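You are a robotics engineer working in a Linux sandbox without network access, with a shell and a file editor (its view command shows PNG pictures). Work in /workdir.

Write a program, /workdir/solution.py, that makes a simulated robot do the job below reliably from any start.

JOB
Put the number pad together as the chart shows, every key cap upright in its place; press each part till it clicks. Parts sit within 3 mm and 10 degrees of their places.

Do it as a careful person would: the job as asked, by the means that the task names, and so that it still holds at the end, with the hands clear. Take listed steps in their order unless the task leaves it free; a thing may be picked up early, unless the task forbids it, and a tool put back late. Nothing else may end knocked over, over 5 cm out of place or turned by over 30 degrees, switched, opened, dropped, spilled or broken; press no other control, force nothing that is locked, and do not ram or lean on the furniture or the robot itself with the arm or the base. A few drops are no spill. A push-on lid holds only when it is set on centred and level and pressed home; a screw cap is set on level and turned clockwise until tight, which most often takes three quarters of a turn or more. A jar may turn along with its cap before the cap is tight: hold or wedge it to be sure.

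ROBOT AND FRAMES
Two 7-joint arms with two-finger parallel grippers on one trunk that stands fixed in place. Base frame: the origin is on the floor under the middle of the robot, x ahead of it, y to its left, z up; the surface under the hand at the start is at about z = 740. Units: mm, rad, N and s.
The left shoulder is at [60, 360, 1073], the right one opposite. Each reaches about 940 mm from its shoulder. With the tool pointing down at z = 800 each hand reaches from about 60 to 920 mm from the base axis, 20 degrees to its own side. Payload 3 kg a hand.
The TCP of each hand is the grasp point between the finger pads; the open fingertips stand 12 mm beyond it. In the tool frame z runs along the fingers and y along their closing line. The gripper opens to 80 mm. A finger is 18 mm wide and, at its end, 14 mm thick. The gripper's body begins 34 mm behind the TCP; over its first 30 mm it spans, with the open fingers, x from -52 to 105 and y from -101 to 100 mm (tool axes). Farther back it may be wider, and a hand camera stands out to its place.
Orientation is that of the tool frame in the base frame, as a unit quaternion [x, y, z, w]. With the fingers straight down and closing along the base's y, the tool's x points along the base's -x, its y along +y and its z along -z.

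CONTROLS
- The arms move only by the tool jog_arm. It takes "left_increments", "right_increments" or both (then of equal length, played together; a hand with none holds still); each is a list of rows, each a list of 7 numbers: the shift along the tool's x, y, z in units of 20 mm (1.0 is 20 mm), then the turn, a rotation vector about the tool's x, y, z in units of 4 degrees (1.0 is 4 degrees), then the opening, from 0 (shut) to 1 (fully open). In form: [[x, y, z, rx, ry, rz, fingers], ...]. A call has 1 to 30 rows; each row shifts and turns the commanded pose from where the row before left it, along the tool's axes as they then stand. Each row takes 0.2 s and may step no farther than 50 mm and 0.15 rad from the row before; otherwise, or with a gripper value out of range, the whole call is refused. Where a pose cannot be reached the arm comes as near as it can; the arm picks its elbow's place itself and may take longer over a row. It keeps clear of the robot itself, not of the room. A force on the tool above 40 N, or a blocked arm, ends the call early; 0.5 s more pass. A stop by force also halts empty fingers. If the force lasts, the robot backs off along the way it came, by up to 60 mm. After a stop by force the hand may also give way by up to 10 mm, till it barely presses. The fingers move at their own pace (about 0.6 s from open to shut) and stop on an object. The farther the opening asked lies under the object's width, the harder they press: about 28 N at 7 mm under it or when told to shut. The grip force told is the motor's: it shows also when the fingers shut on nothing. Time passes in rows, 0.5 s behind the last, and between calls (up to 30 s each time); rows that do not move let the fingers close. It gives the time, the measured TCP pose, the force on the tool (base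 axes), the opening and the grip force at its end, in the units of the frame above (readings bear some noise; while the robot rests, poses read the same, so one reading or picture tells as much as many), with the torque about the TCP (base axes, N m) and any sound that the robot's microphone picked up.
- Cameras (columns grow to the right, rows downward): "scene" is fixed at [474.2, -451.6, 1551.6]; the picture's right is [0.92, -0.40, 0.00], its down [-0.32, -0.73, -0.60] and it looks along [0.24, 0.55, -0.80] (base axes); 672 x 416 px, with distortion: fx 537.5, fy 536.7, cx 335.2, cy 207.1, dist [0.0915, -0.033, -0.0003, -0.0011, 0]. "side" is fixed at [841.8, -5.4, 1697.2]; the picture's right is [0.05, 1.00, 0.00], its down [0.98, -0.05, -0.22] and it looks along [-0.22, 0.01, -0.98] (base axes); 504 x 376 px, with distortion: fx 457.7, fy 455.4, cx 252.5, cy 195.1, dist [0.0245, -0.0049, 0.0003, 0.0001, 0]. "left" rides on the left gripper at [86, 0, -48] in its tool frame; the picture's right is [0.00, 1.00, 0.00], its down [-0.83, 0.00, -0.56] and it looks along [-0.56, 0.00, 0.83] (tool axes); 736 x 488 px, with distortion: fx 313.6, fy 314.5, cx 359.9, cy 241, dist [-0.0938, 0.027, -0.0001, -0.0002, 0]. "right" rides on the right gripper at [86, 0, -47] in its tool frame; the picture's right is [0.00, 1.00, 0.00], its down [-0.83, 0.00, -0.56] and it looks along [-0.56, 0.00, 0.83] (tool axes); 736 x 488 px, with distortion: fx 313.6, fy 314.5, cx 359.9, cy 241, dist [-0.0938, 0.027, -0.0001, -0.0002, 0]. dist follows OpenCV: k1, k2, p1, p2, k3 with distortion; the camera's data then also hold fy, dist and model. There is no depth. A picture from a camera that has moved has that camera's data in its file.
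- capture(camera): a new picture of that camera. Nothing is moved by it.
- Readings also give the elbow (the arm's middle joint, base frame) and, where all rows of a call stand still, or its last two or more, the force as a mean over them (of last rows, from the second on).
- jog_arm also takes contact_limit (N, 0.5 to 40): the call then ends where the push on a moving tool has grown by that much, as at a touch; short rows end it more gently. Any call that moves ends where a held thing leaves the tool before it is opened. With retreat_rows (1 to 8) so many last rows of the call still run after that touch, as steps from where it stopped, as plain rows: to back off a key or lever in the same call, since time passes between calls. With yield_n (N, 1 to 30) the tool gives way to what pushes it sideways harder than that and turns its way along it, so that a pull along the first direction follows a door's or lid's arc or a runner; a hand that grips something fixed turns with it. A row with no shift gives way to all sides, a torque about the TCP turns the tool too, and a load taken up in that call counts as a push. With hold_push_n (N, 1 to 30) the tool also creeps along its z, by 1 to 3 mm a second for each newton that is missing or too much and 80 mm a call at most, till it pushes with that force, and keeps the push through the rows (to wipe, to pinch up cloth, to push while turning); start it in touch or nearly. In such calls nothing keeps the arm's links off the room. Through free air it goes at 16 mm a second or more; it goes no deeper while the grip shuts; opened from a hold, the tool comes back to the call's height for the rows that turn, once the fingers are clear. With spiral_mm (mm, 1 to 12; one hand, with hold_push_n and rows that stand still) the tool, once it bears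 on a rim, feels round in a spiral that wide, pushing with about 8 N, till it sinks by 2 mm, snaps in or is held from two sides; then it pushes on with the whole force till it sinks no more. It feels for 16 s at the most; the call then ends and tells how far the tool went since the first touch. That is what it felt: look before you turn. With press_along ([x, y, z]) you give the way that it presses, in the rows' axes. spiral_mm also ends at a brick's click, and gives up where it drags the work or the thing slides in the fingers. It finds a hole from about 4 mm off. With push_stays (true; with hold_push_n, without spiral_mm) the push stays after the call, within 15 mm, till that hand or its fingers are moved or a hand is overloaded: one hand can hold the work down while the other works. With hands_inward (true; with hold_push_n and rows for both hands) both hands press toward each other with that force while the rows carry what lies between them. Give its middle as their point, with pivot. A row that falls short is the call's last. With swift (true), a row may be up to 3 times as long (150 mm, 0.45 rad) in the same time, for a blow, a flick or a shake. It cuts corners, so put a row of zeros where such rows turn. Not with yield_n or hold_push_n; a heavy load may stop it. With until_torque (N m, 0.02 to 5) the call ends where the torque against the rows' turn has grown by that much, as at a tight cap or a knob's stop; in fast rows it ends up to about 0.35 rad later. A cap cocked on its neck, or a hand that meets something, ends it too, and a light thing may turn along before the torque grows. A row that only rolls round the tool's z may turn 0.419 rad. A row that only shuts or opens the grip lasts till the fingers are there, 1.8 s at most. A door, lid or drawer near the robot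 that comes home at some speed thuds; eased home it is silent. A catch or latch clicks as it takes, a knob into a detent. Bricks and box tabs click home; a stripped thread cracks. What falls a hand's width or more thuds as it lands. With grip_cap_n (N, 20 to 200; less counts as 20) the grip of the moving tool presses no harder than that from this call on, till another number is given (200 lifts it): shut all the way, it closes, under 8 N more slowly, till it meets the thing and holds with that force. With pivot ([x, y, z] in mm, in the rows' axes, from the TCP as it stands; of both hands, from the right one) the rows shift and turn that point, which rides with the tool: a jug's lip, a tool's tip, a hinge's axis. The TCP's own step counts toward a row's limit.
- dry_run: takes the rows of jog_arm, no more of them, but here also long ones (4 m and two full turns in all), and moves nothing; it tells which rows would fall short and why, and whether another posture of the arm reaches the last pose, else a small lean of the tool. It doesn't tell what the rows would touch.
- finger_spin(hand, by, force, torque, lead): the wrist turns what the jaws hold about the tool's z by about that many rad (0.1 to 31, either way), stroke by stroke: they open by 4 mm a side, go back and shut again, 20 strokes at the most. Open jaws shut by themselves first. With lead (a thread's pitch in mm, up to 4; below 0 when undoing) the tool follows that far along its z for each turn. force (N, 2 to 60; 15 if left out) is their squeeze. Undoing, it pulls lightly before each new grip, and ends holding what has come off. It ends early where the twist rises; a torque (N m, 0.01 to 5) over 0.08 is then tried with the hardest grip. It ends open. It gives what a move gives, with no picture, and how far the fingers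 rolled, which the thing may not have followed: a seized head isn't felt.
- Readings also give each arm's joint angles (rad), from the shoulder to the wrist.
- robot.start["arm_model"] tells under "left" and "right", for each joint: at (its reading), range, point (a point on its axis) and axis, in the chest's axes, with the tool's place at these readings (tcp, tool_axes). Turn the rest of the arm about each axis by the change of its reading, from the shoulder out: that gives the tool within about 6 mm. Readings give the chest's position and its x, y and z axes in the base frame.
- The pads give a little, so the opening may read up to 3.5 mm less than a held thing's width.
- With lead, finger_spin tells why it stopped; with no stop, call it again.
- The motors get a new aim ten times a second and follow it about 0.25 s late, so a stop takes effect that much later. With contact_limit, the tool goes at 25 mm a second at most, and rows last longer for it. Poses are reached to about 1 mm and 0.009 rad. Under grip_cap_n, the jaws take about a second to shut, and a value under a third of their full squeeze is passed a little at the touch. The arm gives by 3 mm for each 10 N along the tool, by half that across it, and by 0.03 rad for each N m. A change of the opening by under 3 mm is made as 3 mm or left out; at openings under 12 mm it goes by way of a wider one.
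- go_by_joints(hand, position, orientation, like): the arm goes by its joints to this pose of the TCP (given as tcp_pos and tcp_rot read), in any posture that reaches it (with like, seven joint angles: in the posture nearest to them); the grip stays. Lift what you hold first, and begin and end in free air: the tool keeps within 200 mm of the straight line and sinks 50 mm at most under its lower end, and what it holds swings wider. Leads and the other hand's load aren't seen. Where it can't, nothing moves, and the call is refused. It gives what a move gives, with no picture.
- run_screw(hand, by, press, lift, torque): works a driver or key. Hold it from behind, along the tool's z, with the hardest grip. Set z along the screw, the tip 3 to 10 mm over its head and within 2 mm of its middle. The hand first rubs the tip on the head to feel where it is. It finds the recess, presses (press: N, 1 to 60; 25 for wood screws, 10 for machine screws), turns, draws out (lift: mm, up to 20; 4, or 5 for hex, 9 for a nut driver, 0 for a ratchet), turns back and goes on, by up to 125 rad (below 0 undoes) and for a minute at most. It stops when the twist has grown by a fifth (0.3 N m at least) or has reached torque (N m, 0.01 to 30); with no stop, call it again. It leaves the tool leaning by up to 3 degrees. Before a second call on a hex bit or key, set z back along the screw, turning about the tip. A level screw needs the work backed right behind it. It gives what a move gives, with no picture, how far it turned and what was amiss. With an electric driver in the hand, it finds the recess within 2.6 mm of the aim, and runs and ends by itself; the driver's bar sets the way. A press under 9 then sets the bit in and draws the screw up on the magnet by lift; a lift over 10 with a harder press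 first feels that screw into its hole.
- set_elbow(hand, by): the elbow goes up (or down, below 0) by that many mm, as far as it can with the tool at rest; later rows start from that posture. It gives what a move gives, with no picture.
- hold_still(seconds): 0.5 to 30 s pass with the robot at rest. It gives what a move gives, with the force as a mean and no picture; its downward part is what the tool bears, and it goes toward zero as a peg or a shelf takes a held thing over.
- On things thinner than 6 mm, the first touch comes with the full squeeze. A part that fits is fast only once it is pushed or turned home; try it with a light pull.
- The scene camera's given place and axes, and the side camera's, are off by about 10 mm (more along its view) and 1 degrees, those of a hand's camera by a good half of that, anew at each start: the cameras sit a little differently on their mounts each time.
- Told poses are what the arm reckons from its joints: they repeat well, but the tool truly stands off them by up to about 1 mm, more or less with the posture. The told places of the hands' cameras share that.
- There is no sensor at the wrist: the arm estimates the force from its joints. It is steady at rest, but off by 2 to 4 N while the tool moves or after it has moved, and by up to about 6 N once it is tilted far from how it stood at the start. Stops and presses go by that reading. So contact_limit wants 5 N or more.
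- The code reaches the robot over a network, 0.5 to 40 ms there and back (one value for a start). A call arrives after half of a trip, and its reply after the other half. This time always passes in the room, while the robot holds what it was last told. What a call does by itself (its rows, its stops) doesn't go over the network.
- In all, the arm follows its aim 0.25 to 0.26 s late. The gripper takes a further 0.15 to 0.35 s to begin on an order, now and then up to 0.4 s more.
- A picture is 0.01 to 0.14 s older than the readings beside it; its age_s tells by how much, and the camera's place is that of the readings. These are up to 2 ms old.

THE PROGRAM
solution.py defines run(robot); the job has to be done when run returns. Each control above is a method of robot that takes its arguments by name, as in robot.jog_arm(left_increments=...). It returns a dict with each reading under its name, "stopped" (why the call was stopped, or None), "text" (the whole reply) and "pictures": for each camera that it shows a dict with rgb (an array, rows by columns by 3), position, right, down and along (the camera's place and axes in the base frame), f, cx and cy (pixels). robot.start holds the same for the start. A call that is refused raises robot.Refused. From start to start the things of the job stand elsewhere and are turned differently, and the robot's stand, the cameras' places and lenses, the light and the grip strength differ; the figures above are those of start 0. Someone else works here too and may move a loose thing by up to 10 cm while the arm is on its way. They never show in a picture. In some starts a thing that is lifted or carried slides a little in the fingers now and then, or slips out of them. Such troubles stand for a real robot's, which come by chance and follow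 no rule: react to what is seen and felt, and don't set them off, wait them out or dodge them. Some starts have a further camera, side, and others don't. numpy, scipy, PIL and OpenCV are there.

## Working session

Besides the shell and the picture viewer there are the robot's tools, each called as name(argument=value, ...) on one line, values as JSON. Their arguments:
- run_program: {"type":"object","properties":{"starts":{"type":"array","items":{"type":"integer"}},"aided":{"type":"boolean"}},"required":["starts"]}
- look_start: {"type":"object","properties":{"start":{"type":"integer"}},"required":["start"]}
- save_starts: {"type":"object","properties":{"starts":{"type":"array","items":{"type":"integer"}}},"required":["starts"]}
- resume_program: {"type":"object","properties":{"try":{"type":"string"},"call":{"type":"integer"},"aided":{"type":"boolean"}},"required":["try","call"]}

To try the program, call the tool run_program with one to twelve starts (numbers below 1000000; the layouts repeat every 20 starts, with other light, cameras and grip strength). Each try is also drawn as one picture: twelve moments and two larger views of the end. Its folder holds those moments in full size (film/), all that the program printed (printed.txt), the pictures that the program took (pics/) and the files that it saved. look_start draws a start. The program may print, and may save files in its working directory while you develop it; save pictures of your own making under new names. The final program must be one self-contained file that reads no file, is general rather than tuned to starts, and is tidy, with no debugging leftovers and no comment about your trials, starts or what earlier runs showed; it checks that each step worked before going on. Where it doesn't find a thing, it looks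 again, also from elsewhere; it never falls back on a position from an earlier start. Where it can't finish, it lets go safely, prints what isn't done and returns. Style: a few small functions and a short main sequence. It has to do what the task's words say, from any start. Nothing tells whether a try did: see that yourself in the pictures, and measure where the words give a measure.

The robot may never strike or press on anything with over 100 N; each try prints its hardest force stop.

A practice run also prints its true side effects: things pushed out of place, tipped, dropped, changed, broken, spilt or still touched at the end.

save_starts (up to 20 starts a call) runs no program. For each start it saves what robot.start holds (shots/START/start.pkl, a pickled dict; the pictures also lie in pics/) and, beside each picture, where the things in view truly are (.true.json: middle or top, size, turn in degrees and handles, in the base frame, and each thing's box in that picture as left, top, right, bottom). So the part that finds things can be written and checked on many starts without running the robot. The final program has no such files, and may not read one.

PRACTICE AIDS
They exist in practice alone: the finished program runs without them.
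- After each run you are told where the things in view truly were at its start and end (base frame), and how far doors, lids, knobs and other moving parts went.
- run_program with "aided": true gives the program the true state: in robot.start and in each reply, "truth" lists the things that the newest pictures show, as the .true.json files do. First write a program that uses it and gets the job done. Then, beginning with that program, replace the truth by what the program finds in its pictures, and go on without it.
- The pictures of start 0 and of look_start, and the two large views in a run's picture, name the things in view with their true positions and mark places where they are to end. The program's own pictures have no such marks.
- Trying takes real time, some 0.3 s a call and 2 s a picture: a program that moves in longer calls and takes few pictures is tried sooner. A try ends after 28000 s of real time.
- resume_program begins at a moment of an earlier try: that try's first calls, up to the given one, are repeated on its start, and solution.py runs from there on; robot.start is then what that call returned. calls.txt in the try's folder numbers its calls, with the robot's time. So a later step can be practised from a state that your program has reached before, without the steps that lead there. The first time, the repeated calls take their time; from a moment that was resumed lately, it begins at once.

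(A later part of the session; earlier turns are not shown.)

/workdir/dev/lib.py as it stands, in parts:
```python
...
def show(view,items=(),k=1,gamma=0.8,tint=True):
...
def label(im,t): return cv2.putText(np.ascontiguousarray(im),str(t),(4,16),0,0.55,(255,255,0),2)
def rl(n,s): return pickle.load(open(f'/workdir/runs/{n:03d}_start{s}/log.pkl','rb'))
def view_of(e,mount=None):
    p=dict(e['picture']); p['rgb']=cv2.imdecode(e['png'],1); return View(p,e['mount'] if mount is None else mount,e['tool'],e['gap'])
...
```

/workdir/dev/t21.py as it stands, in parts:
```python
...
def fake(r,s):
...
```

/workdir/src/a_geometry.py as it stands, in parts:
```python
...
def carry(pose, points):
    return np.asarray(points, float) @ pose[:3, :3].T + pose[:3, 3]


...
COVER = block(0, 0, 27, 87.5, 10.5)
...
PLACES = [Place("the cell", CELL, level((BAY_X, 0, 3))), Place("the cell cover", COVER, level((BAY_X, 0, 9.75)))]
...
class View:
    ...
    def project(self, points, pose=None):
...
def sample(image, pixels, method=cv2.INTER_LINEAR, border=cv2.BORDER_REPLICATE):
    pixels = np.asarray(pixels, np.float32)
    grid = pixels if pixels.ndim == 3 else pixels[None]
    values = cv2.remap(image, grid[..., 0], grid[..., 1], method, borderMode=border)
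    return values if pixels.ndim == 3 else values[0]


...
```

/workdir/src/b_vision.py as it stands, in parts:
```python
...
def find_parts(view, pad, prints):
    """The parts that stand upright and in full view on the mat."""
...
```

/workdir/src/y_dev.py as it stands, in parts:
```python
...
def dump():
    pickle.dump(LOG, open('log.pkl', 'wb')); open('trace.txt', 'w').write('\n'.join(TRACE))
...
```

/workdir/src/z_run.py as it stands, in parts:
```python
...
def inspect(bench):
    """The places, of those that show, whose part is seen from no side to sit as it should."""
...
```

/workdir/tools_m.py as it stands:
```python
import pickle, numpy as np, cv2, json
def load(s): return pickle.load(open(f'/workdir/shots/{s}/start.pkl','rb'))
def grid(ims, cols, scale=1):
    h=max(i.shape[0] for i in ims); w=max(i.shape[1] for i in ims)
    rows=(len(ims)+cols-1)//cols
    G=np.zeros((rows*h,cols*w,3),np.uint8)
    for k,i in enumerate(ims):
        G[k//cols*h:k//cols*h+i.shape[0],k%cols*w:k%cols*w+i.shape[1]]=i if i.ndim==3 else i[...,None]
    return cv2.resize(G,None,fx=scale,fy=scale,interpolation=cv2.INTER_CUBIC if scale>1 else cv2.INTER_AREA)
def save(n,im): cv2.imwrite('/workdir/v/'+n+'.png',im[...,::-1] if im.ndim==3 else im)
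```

```bash
cd /workdir && cat src/h_fitting.py src/y_dev.py src/z_run.py; cat build.sh; ls dev runs
```

```text
# ---------------------------------------------------------------- fitting a part

HOVER_Z = 66.0          # of a held part over the mat when the hand looks at its place
TRIES = 15


def grips_for(arm, solid):
    """All ways to hold an upright part, with a price on lean and on holding it off centre.

    The cover is held by its very end and not deep, for only there can the fingers follow it down past the switches."""
    slides, lifts = ((46, -46), (0, 1, 2, 3)) if solid is COVER else ((0, 1.5, -1.5, 9.5, -9.5), [0])
    rolls = range(-10, 11) if solid is CELL else range(-2, 3)
    for yaw, pitch, roll, slide, lift in product((0, 90, 180, 270), range(0, 17, 2), rolls, slides, lifts):
        length, width = solid.size[:2] if yaw % 180 == 0 else solid.size[1::-1]
        endwise = width > 40
        if (endwise and (solid is COVER or roll)) or (abs(slide) > 0.3 * length and solid is not COVER):
            continue
        width += 1.7 * endwise
        rotation = hand_rotation(yaw, pitch, roll)
        opening = width + (6 if solid.colour == LIGHT else 8)
        middle = turn("z", yaw) @ [slide, 0, solid.middle[2]]
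        position = middle + rotation[:, 2] * (TIP_LIFT + lift + lowest(rotation, opening) - middle[2]) / rotation[2, 2]
        price = pitch + 0.4 * abs(slide) + 6 * lift + 15 * endwise + (0.5 if solid is CELL else 4) * abs(roll)
        yield price, Grip(arm, frame(position, rotation), width, opening)


def plan_grip(bench, place, part, pose, lowest_price=np.inf):
    """The best grip that suits both the spot where the part lies and its place on the pad; None if there is none."""
    best = None
    for arm in bench.arms:
        home = arm.pad @ place.pose
        around, seated = bench.obstacles(arm.pad, part), World([(TABLE, arm.pad), *bench.seated(arm.pad)])
        relief = Relief(home[:3, 3], bench.world(arm.pad, part))
        for price, grip in grips_for(arm, place.solid):
            start, end = pose @ grip.hand, home @ grip.hand
            price += 20 * (arm is not bench.arm_near(pose[:3, 3])) + awkward(arm, start) + awkward(arm, end)
            if price > lowest_price or not (arm.reaches(start) and arm.reaches(end)):
                continue
            fingers = finger_points(grip.width, grip.opening)
            beside, above = around.room(carry(start, fingers)), around.room(carry(start, BODY))
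            if beside < 0.5 or above < 1:
                continue
            price += 3 * max(0, 4 - beside) + 4 * max(0, 7 - above)
            if place.seat:
                spare = seated.room(carry(shifted(end, 2 * UP), fingers))
                price += 100 if spare < 1.2 else 2 * max(0, 3.7 - spare)
            elif place.solid is COVER:
                price += 12 * max(0.0, relief.rise(carry(end, fingers)) - 1.2)
            if price < lowest_price:
                best, lowest_price = grip, price
    say("plan", nm(place), best.arm.side, "price", round(lowest_price, 1), "hand", best.hand[:3, 3], best.arm.split(pose @ best.hand), best.arm.split(place.pose @ best.hand), "body", round(bench.obstacles(best.arm.pad, part).room(carry(pose @ best.hand, BODY)), 1)) if best else None  # dev
    return best


def make_room(bench, place, part, pose):
    """Moves the part to where a grip suits it."""
    def suits(moved):
        moved = moved @ inverse(part.pose) @ pose
        return plan_grip(bench, place, part, level((*moved[:2, 3], pose[2, 3]), yaw_of(moved)), 48)

    rescue(bench, [part], suits)


def approach(bench, place):
    """Brings a hand over the place's part and looks at it closely: the grip, the part and its pose."""
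    for _ in range(5):
        gather(bench)
        part, pose = bench.assignment()[place]
        bench.last_at = pose[:3, 3]
        grip = plan_grip(bench, place, part, pose)
        if grip is None:
            make_room(bench, place, part, pose)
            continue
        arm = grip.arm
        bench.make_way_for(arm)
        arm.travel(shifted(pose @ grip.hand, (over_pad(arm) - arm.pad[2, 3]) * UP), over_pad(arm), grip.opening, 1)
        TAG[0] = "over " + nm(place)  # dev
        view = arm.look()
        bench.update(arm, view)
        part, seen = bench.assignment().get(place, (None, None))
        if part and apart(seen, pose) < 5 and seen[:3, 0] @ pose[:3, 0] > 0.99:
            seen, share = fit_on_mat(view, place.solid, level((*seen[:2, 3], arm.pad[2, 3]), yaw_of(seen)), (4, 2, 2))
            say("seen", brief(seen), round(share, 2), part.readings[place.seat][0] if place.seat else "")  # dev
            if share > 0.45:
                return grip, part, seen
            event("poor close look", round(share, 2))  # dev
            make_room(bench, place, part, pose)
    raise Trouble("no grip suits it")


def fit_held(view, solid, pose):
    """The pose of a part between the fingers, which hold it level and square, and the share of edges that agree."""
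    return fit_edges(view, view.rgb, solid, pose, (0, 1), (4, 2, 2))


def grasp(grip, solid, pose):
    """Takes the part; gives its pose in the hand. Only a cap shows well enough there to be measured anew."""
    arm = grip.arm
    shut_on(arm, pose @ grip.hand)
    TAG[0] = "grip"  # dev
    view = arm.look()
    if not grip.holds():
        raise Trouble("the fingers did not close on it")
    hand = arm.pose @ inverse(grip.hand)
    expected = level((*(hand[:3, 3] + arm.pose[:3, 0] * (arm.pose[:3, 0] @ (pose - hand)[:3, 3]))[:2], pose[2, 3]), yaw_of(hand))
    seen, share = fit_held(view, solid, expected)
    say("grip", brief(inverse(expected) @ seen), round(share, 2), "gap", arm.gap)  # dev
    LOG[-1].update(expected=expected, seen=seen, place=CUR[0])  # dev
    if share < 0.2 or apart(seen, expected) > 2.8:
        raise Trouble("it does not stand square in the fingers")
    return inverse(arm.pose) @ (seen if solid.colour == LIGHT else expected)


def check_hold(grip, solid, in_hand):
    """Makes sure that the part still sits in the fingers as it was taken; gives the picture."""
    arm = grip.arm
    view = arm.look()
    seen, share = fit_held(view, solid, arm.pose @ in_hand)
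    say(TAG[0], brief(inverse(arm.pose @ in_hand) @ seen), round(share, 2), "gap", arm.gap)  # dev
    LOG[-1].update(expected=arm.pose @ in_hand, seen=seen, place=CUR[0])  # dev
    if not grip.holds():
        raise Trouble("it slipped out of the fingers")
    if apart(seen, arm.pose @ in_hand) > (0.9 if solid.colour == LIGHT else 2.5) or share < 0.25:
        raise Trouble("it slid in the fingers")
    return view


def set_in(bench, grip, place, in_hand):
    """Carries the held part over its place and lets it go there, as low as the fingers can get."""
    arm, hand = grip.arm, inverse(in_hand)
    home = arm.pad @ place.pose
    dev_drop(bench, arm, place, home, hand)  # dev
    arm.travel(shifted(home, (HOVER_Z - place.pose[2, 3]) * UP) @ hand, over_pad(arm), rest=1)
    TAG[0] = "hover"  # dev
    view = check_hold(grip, place.solid, in_hand)
    pad = bench.follow_pad(view, home[:3, 3], (place.solid, arm.pose @ in_hand))
    home = pad @ place.pose
    fingers = carry(home @ hand, finger_points(grip.width, grip.width))
    touch = max(2.0, Relief(home[:3, 3], bench.world(pad)).rise(fingers), 9 * (place.solid is CELL))
    arm.go(shifted(home, (touch + 12) * UP) @ hand, step=10, rest=1)
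    for height in np.linspace(touch + 4, touch + 1.5, 4):
        miss = (arm.pose @ in_hand - home)[:3, 3] * [1, 1, 0]
        if height < touch + 4 and np.linalg.norm(miss) < 0.4:
            break
        arm.move(shifted(home, height * UP + 0.4 * miss) @ hand, step=3, rest=3)
    arm.move(shifted(arm.aim, (home[2, 3] - 4 - (arm.aim @ in_hand)[2, 3]) * UP), step=1, free=False, contact_limit=5)
    say("down", brief(inverse(home) @ arm.pose @ in_hand), "touch", round(touch, 1))  # dev
    let_go(arm)


def bring(bench, place):
    """Fetches the place's part and lays it in its place."""
    grip, part, pose = approach(bench, place)
    grip.arm.clicked = False
    with taking(bench, grip.arm, pose @ grip.hand):
        in_hand = grasp(grip, place.solid, pose)
        bench.loose.remove(part)
        set_in(bench, grip, place, in_hand)


def has_landed(bench, place):
    """Looks whether the part lies in its place, if need be from a second side."""
    arm = bench.busy
    home, yaw = arm.pad @ place.pose, np.clip(arm.sign * arm.split(arm.pose)[0], -135, 45)
    TAG[0] = "landed"  # dev
    for side in (yaw, yaw - 60 if yaw > -45 else yaw + 60):
        view = look_at(arm, carry(home, place.solid.size * UP), 120, arm.sign * side, opening=0)
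        pad = bench.follow_pad(view, home[:3, 3], (place.solid, home))
        if lies_in_place(view, place, pad @ place.pose, bench.prints):
            return True
    return False


def press(arm, place):
    """Presses on the part with a corner of the shut fingertips, harder and harder till it clicks."""
    point = carry(arm.pad @ place.pose, place.solid.size * UP - [2.5 * (place.solid is CELL), 0, 0])
    yaw = arm.split(arm.pose)[0]
    for lean in (8, 11, 14, 17):
        rotation = max((hand_rotation(yaw, pitch, roll) for pitch, roll in product((lean, -lean), repeat=2)),
                       key=lambda rotation: rotation[:2, 2] @ (point - arm.shoulder)[:2])
        corners = rectangle(FINGER_WIDTH, 2 * FINGER_THICK, TIP) @ rotation.T
        goal = frame(point - corners[np.argmin(corners[:, 2])], rotation)
        if arm.reaches(shifted(goal, -15 * UP)):
            break
    arm.travel(shifted(goal, 18 * UP), point[2] + 16, opening=0, rest=1)
    arm.go(shifted(goal, 9 * UP), step=6, rest=2)
    for force in (9, 18, 30):
        if not arm.clicked:
            arm.move(shifted(goal, -22 * UP), step=1.5, contact_limit=force)
            say("press", force, arm.pose[:3, 3] - goal[:3, 3], arm.clicked, "lean", lean)  # dev
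    arm.move(shifted(arm.aim, (over_pad(arm) + TIP + 4 - arm.aim[2, 3]) * UP), step=15, free=False)


def fit(bench, place):
    """Brings a part home and makes sure of it; after each mishap it takes stock anew."""
    for arm in bench.arms:
        arm.clicked = False
    for _ in range(TRIES):
        reason = "it did not land in its place"
        try:
            bring(bench, place)
        except Trouble as trouble:
            reason = str(trouble)
            event("TROUBLE", trouble)  # dev
        if has_landed(bench, place):
            if not bench.busy.clicked:
                press(bench.busy, place)
            if bench.busy.clicked:
                bench.filled.append(place)
                return
            reason = "it did not click"
        event("again:", reason) if reason.startswith("it did not") else None  # dev
        bench.loose, bench.strays = [], []
    raise Trouble(reason)


# ---------------------------------------------------------------- development only
import pickle
LOG = []
np.set_printoptions(suppress=True, precision=2, linewidth=200)
TAG = ['']
CUR = ['']
TRACE = []
def say(*a): TRACE.append(' '.join(str(x) for x in a))
def event(*a):
    say('EVENT', CUR[0], *a); print(CUR[0], '#%d' % (len(LOG) - 1), *a)
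def note(arm, goal):
    r = arm.reading
    extra = [l for l in r['text'].split('\n') if l.startswith('heard')]
    err = '' if goal is None else np.round(arm.pose[:3, 3] - goal[:3, 3], 1)
    say('   .', arm.side[0], r[arm.side + '_tcp_pos'], np.round(arm.split(arm.pose)[:3]), 'err', err, 'F', r[arm.side + '_force'], 'gap', arm.gap,
          r[arm.side + '_finger_force'], 't', r['time_s'], 'q', np.round(r[arm.side + '_joint angles'], 1), (r['stopped'] or '')[:160], *extra)
def keep(arm, picture, view):
    small = {k: v for k, v in picture.items() if k != 'rgb'}
    LOG.append(dict(side=arm.side, picture=small, png=cv2.imencode('.png', picture['rgb'])[1], tool=view.tool, gap=arm.gap,
                    mount=arm.mount.copy(), pad=None if arm.pad is None else arm.pad.copy(), t=arm.reading['time_s'], tag=TAG[0]))
    say('   # picture', len(LOG) - 1, TAG[0])
def dump():
    pickle.dump(LOG, open('log.pkl', 'wb')); open('trace.txt', 'w').write('\n'.join(TRACE))
NAMES=dict(zip([(0,0),(0,1),(0,2),(0,3),(1,0),(1,1),(1,2),(1.5,3),(2,0),(2,1),(2,2),(3,0),(3,1),(3,2),(3.5,3),(4,0.5),(4,2)],'Num / * - 7 8 9 + 4 5 6 1 2 3 Ent 0 .'.split()))
def nm(place): return NAMES.get(place.seat, place.name[4:])
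def brief(pose): return np.round([*pose[:3, 3], yaw_of(pose), np.degrees(np.arccos(min(1, pose[2, 2])))], 2)
SOLIDS = [CAPS[1, 1], CAPS[2, 1], CAPS[1, 2], CELL, COVER]
DROPS = {}
def dev_drop(bench, arm, place, home, hand):
    """Practice only: lets the part fall at a given spot, to try the recovery."""
    where = DROPS.pop(nm(place), None)
    if where is not None:
        goal = shifted(home, (HOVER_Z - place.pose[2, 3]) * UP + np.append(where[:2], 0)) @ hand
        goal = frame(goal[:3, 3], goal[:3, :3] @ turn("y", where[2]) @ turn("x", where[3]))
        arm.travel(goal, over_pad(arm))
        arm.move(opening=min(80, arm.gap + 12), rest=4)
        raise Trouble("dropped on purpose")
def dev_setup(robot): pass


# ---------------------------------------------------------------- the job

def get_ready(bench, robot):
    """Sets up both cameras, reads the chart and finds the parts."""
    guesses = pad_guesses([View(picture) for picture in robot.start["pictures"].values()], TABLE_Z + 20)
    bench.busy.park()
    for arm in bench.arms:
        bench.make_way_for(arm)
        TAG[0] = "cal"  # dev
        calibrate(arm, guesses)
        guesses = [arm.pad[:3, 3], *guesses]
        if bench.prints is None:
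            TAG[0] = "chart"  # dev
            bench.prints, bench.chart = find_chart(arm) or (None, None)
        if bench.prints is not None:
            for each in bench.arms:
                each.chart = World([(CHART, bench.chart)])
            bench.survey(arm)
    if bench.prints is None:
        raise Trouble("the chart was not found")
    say("chart", bench.chart[:3, 2:].T, "mat", cv2.minAreaRect(bench.outline))  # dev


def inspect(bench):
    """The places, of those that show, whose part is seen from no side to sit as it should."""
    arm, doubtful = bench.busy, PLACES[1:]
    TAG[0] = "final"  # dev
    for x, yaw in ((-15, 0), (40, 0), (10, -90)):
        if doubtful:
            view = look_at(arm, carry(arm.pad, [x, 0, 31]), 150, arm.sign * yaw)
            doubtful = [place for place in doubtful if not lies_in_place(view, place, arm.pad @ place.pose, bench.prints)]
    return doubtful


def run(robot):
    bench = Bench(robot)
    dev_setup(robot)  # dev
    try:
        get_ready(bench, robot)
        for place in PLACES:
            CUR[0] = nm(place)  # dev
            fit(bench, place)
            say("OK", nm(place), bench.busy.reading["time_s"])  # dev
        undone = inspect(bench)
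    except (Trouble, DeadEnd, robot.Refused) as trouble:
        print(f"Stopped: {trouble}.")
        undone = [place for place in PLACES if place not in bench.filled]
    except BaseException:  # dev
        dump()  # dev
        raise  # dev
    for arm in sorted(bench.arms, key=lambda arm: arm is not bench.busy):
        with suppress(Trouble, robot.Refused):
            arm.park()
    print("Not done: " + "; ".join(place.name for place in undone) if undone else "The number pad is together.")
    print("end", max(arm.reading["time_s"] for arm in bench.arms)); dump()  # dev
#!/bin/bash
cd /workdir; cat src/[a-z]_*.py > solution.py; python -c "import ast;ast.parse(open('solution.py').read())"
dev:
ba.py
ba2.py
base0.py
base1.py
cal2_left.pkl
cal2_right.pkl
cal_left.pkl
cal_right.pkl
drops.py
lib.py
m0_left.pkl
m0_right.pkl
resume.py
sl.sh
t1.py
t10.py
t11.py
t12.py
t13.py
t14.py
t15.py
t16.py
t17.py
t18.py
t19.py
t2.py
t20.py
t21.py
t3.py
t30.py
t31.py
t32.py
t33.py
t4.py
t5.py
t6.py
t7.py
t8.py
t9.py
tr.sh

runs:
002_start13
003_start0
004_start0
005_start0
006_start0
007_start0
008_start0
009_start0
010_start0
011_start0
012_start0
013_start0
014_start1
014_start2
014_start3
014_start4
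014_start5
014_start6
015_start1
015_start2
016_start1
017_start1
017_start3
017_start4
017_start5
017_start6
017_start7
018_start1
019_start1
020_start3
020_start7
021_start2
022_start2
023_start2
024_start4
024_start5
024_start6
```

```bash
cd /workdir && cat dev/lib.py dev/t21.py dev/t32.py dev/resume.py dev/drops.py dev/sl.sh; cat runs/024_start4/printed.txt
```

```text
import sys, glob, pickle, time
sys.path.insert(0,'/workdir')
from tools_m import load, grid, save
for _f in sorted(glob.glob('/workdir/src/[a-y]_*.py')): exec(compile(open(_f).read(),_f,'exec'))
def show(view,items=(),k=1,gamma=0.8,tint=True):
    im=(255*(view.rgb/255)**gamma).astype(np.uint8)
    if tint: im[view.clear==0]=im[view.clear==0]//2+np.uint8([0,0,100])
    im=cv2.resize(im,None,fx=k,fy=k,interpolation=cv2.INTER_CUBIC)
    for solid,pose in items:
        pts,_=solid.edge_points(carry(np.linalg.inv(pose),view.pose[:3,3]),True)
        for u in view.project(carry(pose,pts)):
            x,y=np.round((u+.5)*k-.5).astype(int)
            if 0<=x<im.shape[1] and 0<=y<im.shape[0]: cv2.circle(im,(int(x),int(y)),k//3,(255,0,255),-1)
    return im
def crop(view,point,items=(),k=3,r=60,**kw):
    im=show(view,items,k,**kw); u,v=((view.project(point)+.5)*k).astype(int); R=r*k
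    im=np.pad(im,((R,R),(R,R),(0,0))); u=np.clip(u,0,im.shape[1]-2*R); v=np.clip(v,0,im.shape[0]-2*R)
    return im[v:v+2*R,u:u+2*R].copy()
def label(im,t): return cv2.putText(np.ascontiguousarray(im),str(t),(4,16),0,0.55,(255,255,0),2)
def rl(n,s): return pickle.load(open(f'/workdir/runs/{n:03d}_start{s}/log.pkl','rb'))
def view_of(e,mount=None):
    p=dict(e['picture']); p['rgb']=cv2.imdecode(e['png'],1); return View(p,e['mount'] if mount is None else mount,e['tool'],e['gap'])
def up(im,k): return cv2.resize(im,None,fx=k,fy=k,interpolation=cv2.INTER_CUBIC)
TRUE={'9':(673,110),'Num':(672,168),'*':(674,222),'7':(728,113),'5':(730,169),'4':(729,227),'0':(790,111),'+':(789,165),'-':(787,226),'Ent':(673,-101),'.':(672,-157),'1':(673,-216),'8':(733,-100),'3':(731,-157),'6':(729,-216),'/':(789,-157),'2':(790,-215)}
def true_name(p):
    n=min(TRUE,key=lambda k:np.hypot(*(np.array(TRUE[k])-p[:2,3]))); return n if np.hypot(*(np.array(TRUE[n])-p[:2,3]))<9 else '?'
def recal(L,side):
    S=[]
    for e in L:
        if e['tag']=='cal' and e['side']==side and len(S)<7:
            v=view_of(e); m=match_stems(v,773)
            if m: S.append((v,*m))
    z=[e['pad'] for e in L if e['side']==side and e['tag']=='survey'][0][2,3]
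    return fit_mount(S,level((730,5,750)),z)[:2]
def stem_shift(v,pp):
    sp=red_spots(v); out=[]
    for seat in SEATS:
        st=carry(pp,stem_point(seat))
        if not len(sp): break
        ms=v.on_plane(sp,st[2])-st; m=ms[np.argmin(np.linalg.norm(ms,axis=1))]
        if np.linalg.norm(m)<4: out.append(m[:2])
    return np.median(out,axis=0) if out else np.zeros(2)*np.nan
from lib import *
class R: pass
def fake(r,s):
    L=rl(r,s); rob=R(); rob.start={f'{a}_{k}':v for a in('left','right') for k,v in (('tcp_pos',[500,0,980]),('tcp_rot',[0,1,0,0]),('finger_gap',80))}
    b=Bench(rob)
    for e in L:
        if e['tag']=='chart' and b.prints is None: b.prints,b.chart=read_chart(view_of(e)) or (None,None)
    n=0
    for e in L:
        if e['tag']=='survey' and n<8:
            n+=1; arm=b.arms[e['side']=='left']; arm.pad=e['pad']; arm.chart=World([(CHART,b.chart)]); v=view_of(e); b.extend_mat(arm,v); b.update(arm,v)
    return b,L
if __name__=='__main__':
  for s in (3,6,7):
    b,L=fake(17,s); print(s,len(b.loose),[nm(p) for p in b.missing()],cv2.minAreaRect(b.outline))
    t=time.time()
    for place in PLACES[:2 if s!=3 else 19]:
        part,pose=b.assignment()[place]; TRACE.clear(); plan_grip(b,place,part,pose); print(TRACE); b.loose.remove(part); b.filled.append(place)
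    print(time.time()-t)
  b,L=fake(17,6)
  for solid,pose in ((CAPS[1,1],frame((746,-190,759),turn('z',30)@turn('x',98.5))),(CAPS[1,1],frame((668,-72,760),turn('z',40)@turn('x',180))),(CELL,level((898,135,740),5)),(CELL,level((820,135,750),5)),(CAPS[1,1],frame((712,-1,772),turn('z',83)@turn('x',40)))):
    part=Sighting(solid,pose,1); b.strays=[part]; t=time.time()
    o=list(rescue_grips(b,part))
    if not o: print('none'); continue
    pr,g=min(o,key=lambda o:o[0]); t1=time.time(); goal=free_spot(b,g,part); st=pose@g.hand
    print(len(o),round(pr),g.arm.side,round(g.width),st[:3,3],g.arm.split(st),'->',goal[:3,3],g.arm.split(goal),brief(goal@inverse(g.hand)),round(t1-t,1),round(time.time()-t1,1))
from t21 import *
def state(b,e):
    b.filled=[p for p in PLACES if nm(p) in e['filled']]
    b.loose=[Sighting(SOLIDS[k],p,1) for k,p in e['loose']]
def test(b,part):
    b.strays=[part]; t=time.time()
    o=list(rescue_grips(b,part)); t1=time.time()
    print(brief(part.pose))
    if o:
        pr,st,g=min(o,key=lambda o:o[0]); goal=free_spots(b,g,part)[0]
        print('  grip',len(o),round(pr),g.arm.side,round(g.width),st[:3,3],g.arm.split(st),'->',goal[:3,3],g.arm.split(goal),brief(goal@inverse(g.hand))[4],round(t1-t,1))
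    t=time.time(); o=list(pushes(b,part))
    if o:
        pr,arm,st,stroke=min(o,key=lambda o:o[0]); print('  push',len(o),round(pr),arm.side,st[:3,3],arm.split(st),stroke,round(time.time()-t,1))
if __name__=='__main__':
  b,L=fake(21,2)
  for i,e in enumerate(L):
    for k,pose,sc in e.get('found',[]):
        if sc>0.55 and i<270: state(b,e); print(i,end=' '); test(b,Sighting(SOLIDS[k],pose,1))
"""usage: resume.py run start picture -> appends a state-restoring hook to solution.py and prints the call number"""
from t21 import *
import base64,re
r,s,n=map(int,sys.argv[1:4]); import os; base=int(os.environ.get('BASE',r)); b,L0=fake(base,s); L=rl(r,s)
arms={}
for e in (L0 if base!=r else [])+L[:n+1]:
    if e['tag']!='cal': arms[e['side']]=(e['mount'],e['pad'])
filled=os.environ['FILLED'].split(',') if 'FILLED' in os.environ else []
for line in open(f'/workdir/runs/{r:03d}_start{s}/trace.txt'):
    if line.startswith(f'   # picture {n} '): break
    if line.startswith('OK '): filled.append(line[3:].rsplit(' ',1)[0])
st=dict(arms=arms,prints=b.prints,chart=b.chart,outline=b.outline,filled=filled,busy=L[n]['side'],last=L[n].get('spot',L[n]['tool'][:3,3]))
calls=[l.split()[0] for l in open(f'/workdir/runs/{r:03d}_start{s}/calls.txt') if 'capture' in l]
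calls=calls[len(calls)-len(L):]
print('call',calls[n],'t',L[n]['t'],filled)
open('/workdir/solution.py','a').write(f'''
import base64
def get_ready(bench, robot):
    st = pickle.loads(base64.b64decode({base64.b64encode(pickle.dumps(st))!r}))
    bench.prints, bench.chart, bench.outline, bench.last_at = st['prints'], st['chart'], st['outline'], st['last']
    for arm in bench.arms:
        arm.mount, arm.pad = st['arms'][arm.side]; arm.chart = World([(CHART, bench.chart)])
        if arm.side == st['busy']: bench.busy = arm
    bench.filled = [p for p in PLACES if nm(p) in st['filled']]
_fit = fit
STOP = {sys.argv[4] if len(sys.argv)>4 else ''!r}
def fit(bench, place):
    if nm(place) == STOP: raise DeadEnd('practice stop')
    if place not in bench.filled: _fit(bench, place)
''')
def dev_setup(robot):
    random = np.random.default_rng(int(abs(robot.start["left_tcp_pos"][0] * 10 + robot.start["right_tcp_pos"][1] * 70)))
    for k, place in enumerate(PLACES):
        if place.seat and random.random() < 0.6:
            spread = random.choice([3, 10, 25])
            DROPS[nm(place)] = [*random.normal(size=2) * spread, *random.normal(size=2) * [8, 5]]
    print({k: np.round(v).tolist() for k, v in DROPS.items()})
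#!/bin/bash
# usage: sl.sh run start pic0 pic1
awk "/picture $3 /,/picture $4 /" /workdir/runs/$(printf %03d $1)_start$2/trace.txt | sed 's/stopped in row \([0-9]*\).*was asked[^h]*\(.*\)heard/ FORCE \1 heard/; s/stopped in row \([0-9]*\).*was asked.*/ FORCE \1/; s/q \[[^]]*\]//; s/  */ /g' | grep -v "err F.*gap \(79\|80\)\|stem " | cut -c1-${5:-190}
cell #22 detour
cell cover #26 push right price 23 from [ 873. -135.  765.] [180.   0.  20.] by [-26.   0.   0.]
cell cover #36 TROUBLE it slipped out of the fingers
cell cover #46 rescue right price 91 w 33 from [837. -99. 765.] [ 71.   0. -20.] to [ 717. -272.  778.] [ -0.   0. -10.] tilt 10.0
cell cover #46 TROUBLE the fingers met something on the way down
cell cover #56 push right price 25 from [ 882. -161.  769.] [-15.  -0. -24.] by [-25.   7.   0.]
cell cover #68 again: it did not click
cell cover #82 locate at [796. -42.] 4 [802.02   6.42 765.65  -0.02  20.71] 0.57
cell cover #82 push right price 47 from [782. -23. 791.] [ 45. -10. -12.] by [25. 25.  0.]
cell cover #96 locate at [804.   6.] 4 [ 817.56    7.87  757.06 -177.62   33.68] 0.84
cell cover #96 push left price 59 from [792.  37. 783.] [-45.  -0. -24.] by [ 27. -27.   0.]
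cell cover #110 locate at [820.   8.] 4 [832.89   5.06 763.15   0.56 156.67] 0.89
cell cover #110 push left price 66 from [808.  -0. 781.] [-180.   18.   20.] by [28.  0.  0.]
cell cover #123 locate at [831.   5.] 4 [832.12   5.76 749.63   0.21   1.02] 0.71
cell cover #123 push right price 77 from [820. -18. 776.] [150. -18.  20.] by [16. 28.  0.]
cell cover #136 locate at [832.   6.] 4 [ 832.76    5.41  749.31 -179.71    2.1 ] 0.72
cell cover #136 push left price 81 from [821.  29. 776.] [-150.   18.   20.] by [ 16. -28.   0.]
cell cover #149 locate at [833.   5.] 4 [834.49   1.02 750.2   -0.43   6.94] 0.75
cell cover #149 push right price 77 from [823. -23. 778.] [150. -18.  20.] by [16. 28.  0.]
cell cover #157 push right price 69 from [822. -22. 777.] [150. -18.  20.] by [16. 28.  0.]
cell cover #170 locate at [834.   1.] 4 [ 837.39    4.12  760.29 -179.4   178.7 ] 0.8
cell cover #170 push left price 73 from [817.  -7. 775.] [-165.   18.   20.] by [27.  7.  0.]
cell cover #183 locate at [837.   4.] 4 [ 839.81    4.7   750.04 -179.81    8.67] 0.82
cell cover #183 push left price 76 from [825.  35. 777.] [-150.   18.   20.] by [ 18. -31.   0.]
cell cover #196 locate at [841.   5.] 4 [843.46   2.33 760.34   0.03 171.49] 0.84
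cell cover #196 push left price 77 from [825.  37. 776.] [-150.   18.   20.] by [ 19. -33.   0.]
cell cover #204 push right price 112 from [809.  -9. 776.] [195. -10.  40.] by [33.  9.  0.]
cell cover #204 detour
Stopped: a part lies where the fingers cannot get it.
Not done: the cell cover; the cap in row 1, column 4; the cap in row 1, column 1; the cap in row 1, column 3; the cap in row 1, column 2; the cap in row 2, column 3; the cap in row 2, column 1; the cap in row 3, column 1; the cap in row 5, column 1; the cap in row 5, column 3; the cap in row 4, column 1; the cap in row 4, column 3; the cap in row 4, column 4; the cap in row 3, column 2; the cap in row 2, column 4; the cap in row 2, column 2; the cap in row 3, column 3; the cap in row 4, column 2
end 1390.1
```

```bash
cd /workdir/dev && cat > t40.py <<'EOF'
from lib import *
L=rl(24,4)
for i in range(24,70): print(i,L[i]['tag'],L[i]['side'],np.round(L[i]['tool'][:3,3]),L[i]['gap'],round(L[i]['t']))
ims=[label(show(view_of(L[i]),tint=False),f"{i} {L[i]['tag']}") for i in (35,36,37,38,44,45)]
save('a',grid(ims,3)) if False else None
import inspect; print(inspect.getsource(save), inspect.getsource(grid))
EOF
python t40.py; ./sl.sh 24 4 35 38 260
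```

```text
24 grip left [847. 136. 766.] 13.0 111
25 hover left [795.   5. 833.] 13.0 115
26 landed left [788. -26. 830.] 0.0 126
27 survey right [ 703. -161.  836.] 80.0 183
28 survey right [ 757. -160.  835.] 80.0 186
29 survey right [ 818. -160.  835.] 80.0 190
30 survey right [ 860. -160.  838.] 80.0 193
31 survey left [701. 169. 836.] 79.6 200
32 survey left [757. 170. 835.] 79.6 204
33 survey left [816. 170. 834.] 79.6 207
34 survey left [865. 182. 837.] 79.6 211
35 over cell cover right [ 826. -184.  810.] 34.9 219
36 grip right [ 827. -184.  765.] 26.6 227
37 landed right [787.  32. 835.] 0.0 234
38 landed right [812.  14. 840.] 0.0 238
39 survey right [ 702. -160.  835.] 80.0 241
40 survey right [ 757. -161.  835.] 80.0 244
41 survey right [ 818. -160.  835.] 80.0 248
42 survey right [ 866. -170.  837.] 80.0 251
43 survey left [701. 169. 835.] 79.6 258
44 survey left [756. 170. 834.] 79.6 261
45 survey left [816. 170. 835.] 79.6 265
46 survey left [866. 175. 837.] 79.6 268
47 landed right [793.  35. 835.] 0.0 298
48 landed right [814.   8. 839.] 0.0 302
49 survey right [ 702. -161.  835.] 80.0 304
50 survey right [ 757. -160.  834.] 80.0 308
51 survey right [ 817. -160.  835.] 80.0 311
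52 survey right [ 867. -172.  837.] 80.0 314
53 survey left [701. 170. 835.] 79.6 321
54 survey left [756. 169. 834.] 79.6 325
55 survey left [816. 170. 834.] 79.6 328
56 survey left [865. 175. 838.] 79.6 331
57 survey right [ 703. -159.  835.] 80.0 365
58 survey right [ 757. -161.  835.] 80.0 368
59 survey right [ 817. -160.  835.] 80.0 371
60 survey right [ 866. -171.  837.] 80.0 374
61 survey left [701. 170. 835.] 79.6 382
62 survey left [756. 170. 835.] 79.6 386
63 survey left [817. 169. 834.] 79.6 389
64 survey left [865. 175. 838.] 79.6 392
65 over cell cover right [ 847. -203.  813.] 34.9 400
66 grip right [ 846. -201.  767.] 26.2 407
67 hover right [797. -43. 833.] 26.2 411
68 landed right [788.  32. 836.] 0.0 422
69 survey right [ 703. -160.  835.] 79.6 440
def save(n,im): cv2.imwrite('/workdir/v/'+n+'.png',im[...,::-1] if im.ndim==3 else im)
 def grid(ims, cols, scale=1):
    h=max(i.shape[0] for i in ims); w=max(i.shape[1] for i in ims)
    rows=(len(ims)+cols-1)//cols
    G=np.zeros((rows*h,cols*w,3),np.uint8)
    for k,i in enumerate(ims):
        G[k//cols*h:k//cols*h+i.shape[0],k%cols*w:k%cols*w+i.shape[1]]=i if i.ndim==3 else i[...,None]
    return cv2.resize(G,None,fx=scale,fy=scale,interpolation=cv2.INTER_CUBIC if scale>1 else cv2.INTER_AREA)

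 # picture 35 over cell cover
seen [ 826.65 -135.76 750.4 0.02 0. ] 0.94 
 . r [826.4, -183.1, 783.3] [90. -0. -9.] err [-0.3 0.4 0.5] F [-1.1, 0.6, -1.1] gap 34.9 0.1 t 221.3 
 . r [827.0, -183.9, 770.2] [ 90. 0. -10.] err [ 0.3 -0.4 0.4] F [-0.8, 0.8, -0.8] gap 34.9 0.1 t 222.6 
 . r [827.2, -183.6, 765.3] [ 90. 0. -10.] err [ 0.5 -0.1 -0.5] F [-1.6, 1.1, -1.4] gap 34.9 0.0 t 223.7 
 . r [827.2, -183.6, 765.4] [ 90. 0. -10.] err F [-1.5, 1.4, -1.1] gap 26.6 17.1 t 225.7 
 . r [827.2, -183.6, 765.4] [ 90. 0. -10.] err F [-1.8, 1.3, -1.1] gap 26.6 17.5 t 226.6 
 # picture 36 grip
grip [0.08 0.3 0. 0. 0. ] 0.78 gap 26.6
 . r [826.4, -184.0, 808.5] [ 90. -0. -10.] err [-0.3 -0.5 -1.5] F [-1.0, 0.8, -1.7] gap 26.6 17.1 t 227.6 
 . r [800.8, -61.6, 828.9] [ 90. -0. -10.] err [ 4.1 -18.8 -2.5] F [-1.7, 0.2, -1.2] gap 0.0 0.1 t 229.4 stopped in row 5 (right hand): the held thing left the tool; the commanded pose is now the measured one
 . r [800.9, -61.8, 829.2] [ 90. -0. -10.] err F [-0.7, -0.1, -1.3] gap 6.0 0.0 t 231.0 
 . r [800.9, -61.8, 829.3] [ 90. -0. -10.] err [ 0.1 -0.2 0.4] F [-0.4, -0.1, -1.2] gap 6.0 0.0 t 231.7 
EVENT cell cover TROUBLE it slipped out of the fingers
 . r [787.1, 32.3, 835.3] [90. -8. -8.] err [-0.8 0.5 -0.5] F [-1.6, 1.2, -1.1] gap 0.0 5.8 t 233.0 
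 . r [787.1, 32.1, 835.4] [90. -8. -8.] err F [-0.7, 0.9, -0.8] gap 0.0 5.5 t 234.0 
 # picture 37 landed
pad shift [-0.9 -0.21]
cover [-1.96 -1.34 0. -0.04 0. ] 0.5617283950617284 [1.57 1.4 1.25]
 . r [812.2, 13.6, 839.5] [ 30. -0. -16.] err [ 0.7 -0.1 0.1] F [-1.4, 0.9, -0.9] gap 0.0 5.5 t 236.6 
 . r [812.2, 13.7, 839.7] [ 30. -0. -16.] err F [-1.4, 0.9, -0.6] gap 0.0 5.4 t 237.5 
 # picture 38 landed
```

```bash
cd /workdir/dev && cat > t40.py <<'EOF'
from lib import *
L=rl(24,4)
ims=[label(show(view_of(L[i]),tint=False),f"{i} {L[i]['tag']}") for i in (35,36,42,65,67,68)]
save('a',grid(ims,2))
EOF
python t40.py
```

```text
(no output)
```

View /workdir/v/a.png

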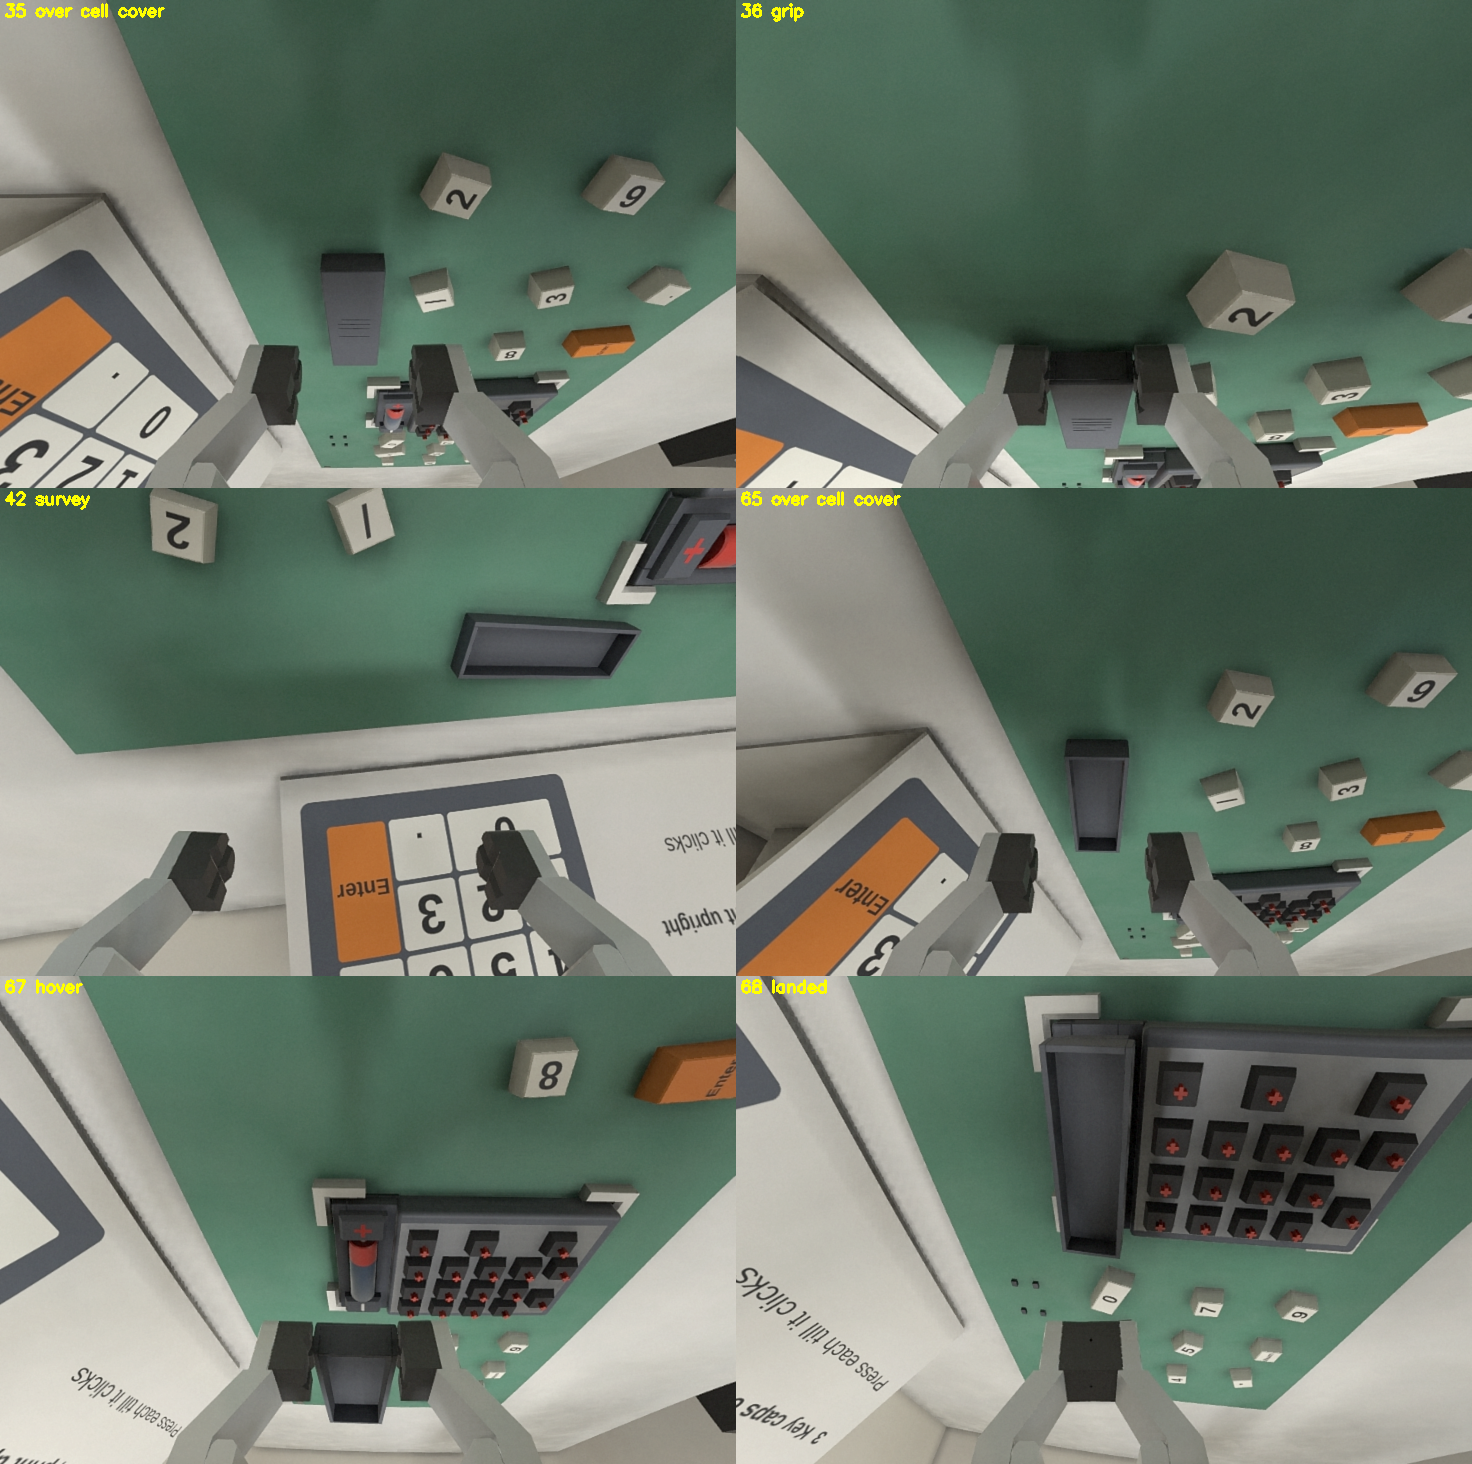

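```bash
cd /workdir/dev && cat > t41.py <<'EOF'
from t21 import *
items=[]
for r,s,rng in ((24,4,range(0,70)),(24,5,range(0,45)),(24,6,range(0,40)),(17,1,range(0,30)),(17,3,range(0,30)),(17,7,range(0,30)),(21,2,range(0,30))):
    b,L=fake(r,s)
    for i in rng:
        e=L[i]
        if e['tag']=='survey' or e['tag'].startswith('over cell cover'):
            v=view_of(e)
            for p in find_parts(v,e['pad'],b.prints):
                if p.solid is COVER: items.append((r,s,i,p.pose))
        if e['tag']=='landed' and i>25 and (r,s,i) in ((24,4,68),): items.append((r,s,i,e['pad']@PLACES[1].pose))
pickle.dump(items,open('covers.pkl','wb'))
ims=[]
Ls={}
for r,s,i,pose in items:
    L=Ls.setdefault((r,s),None) or rl(r,s); Ls[r,s]=L; v=view_of(L[i])
    x,y=np.meshgrid(np.arange(-16,16,.33),np.arange(-47,47,.33))
    im=sample(v.rgb,v.project(carry(pose,np.dstack([x,y,0*x+10.5]))))
    ims.append(cv2.putText(np.clip(im*2,0,255).astype(np.uint8),f"{r}.{s}.{i}",(2,12),0,0.45,(255,255,0),1))
save('a',grid(ims,15)); print(len(ims))
EOF
python t41.py
```

```text
56
```

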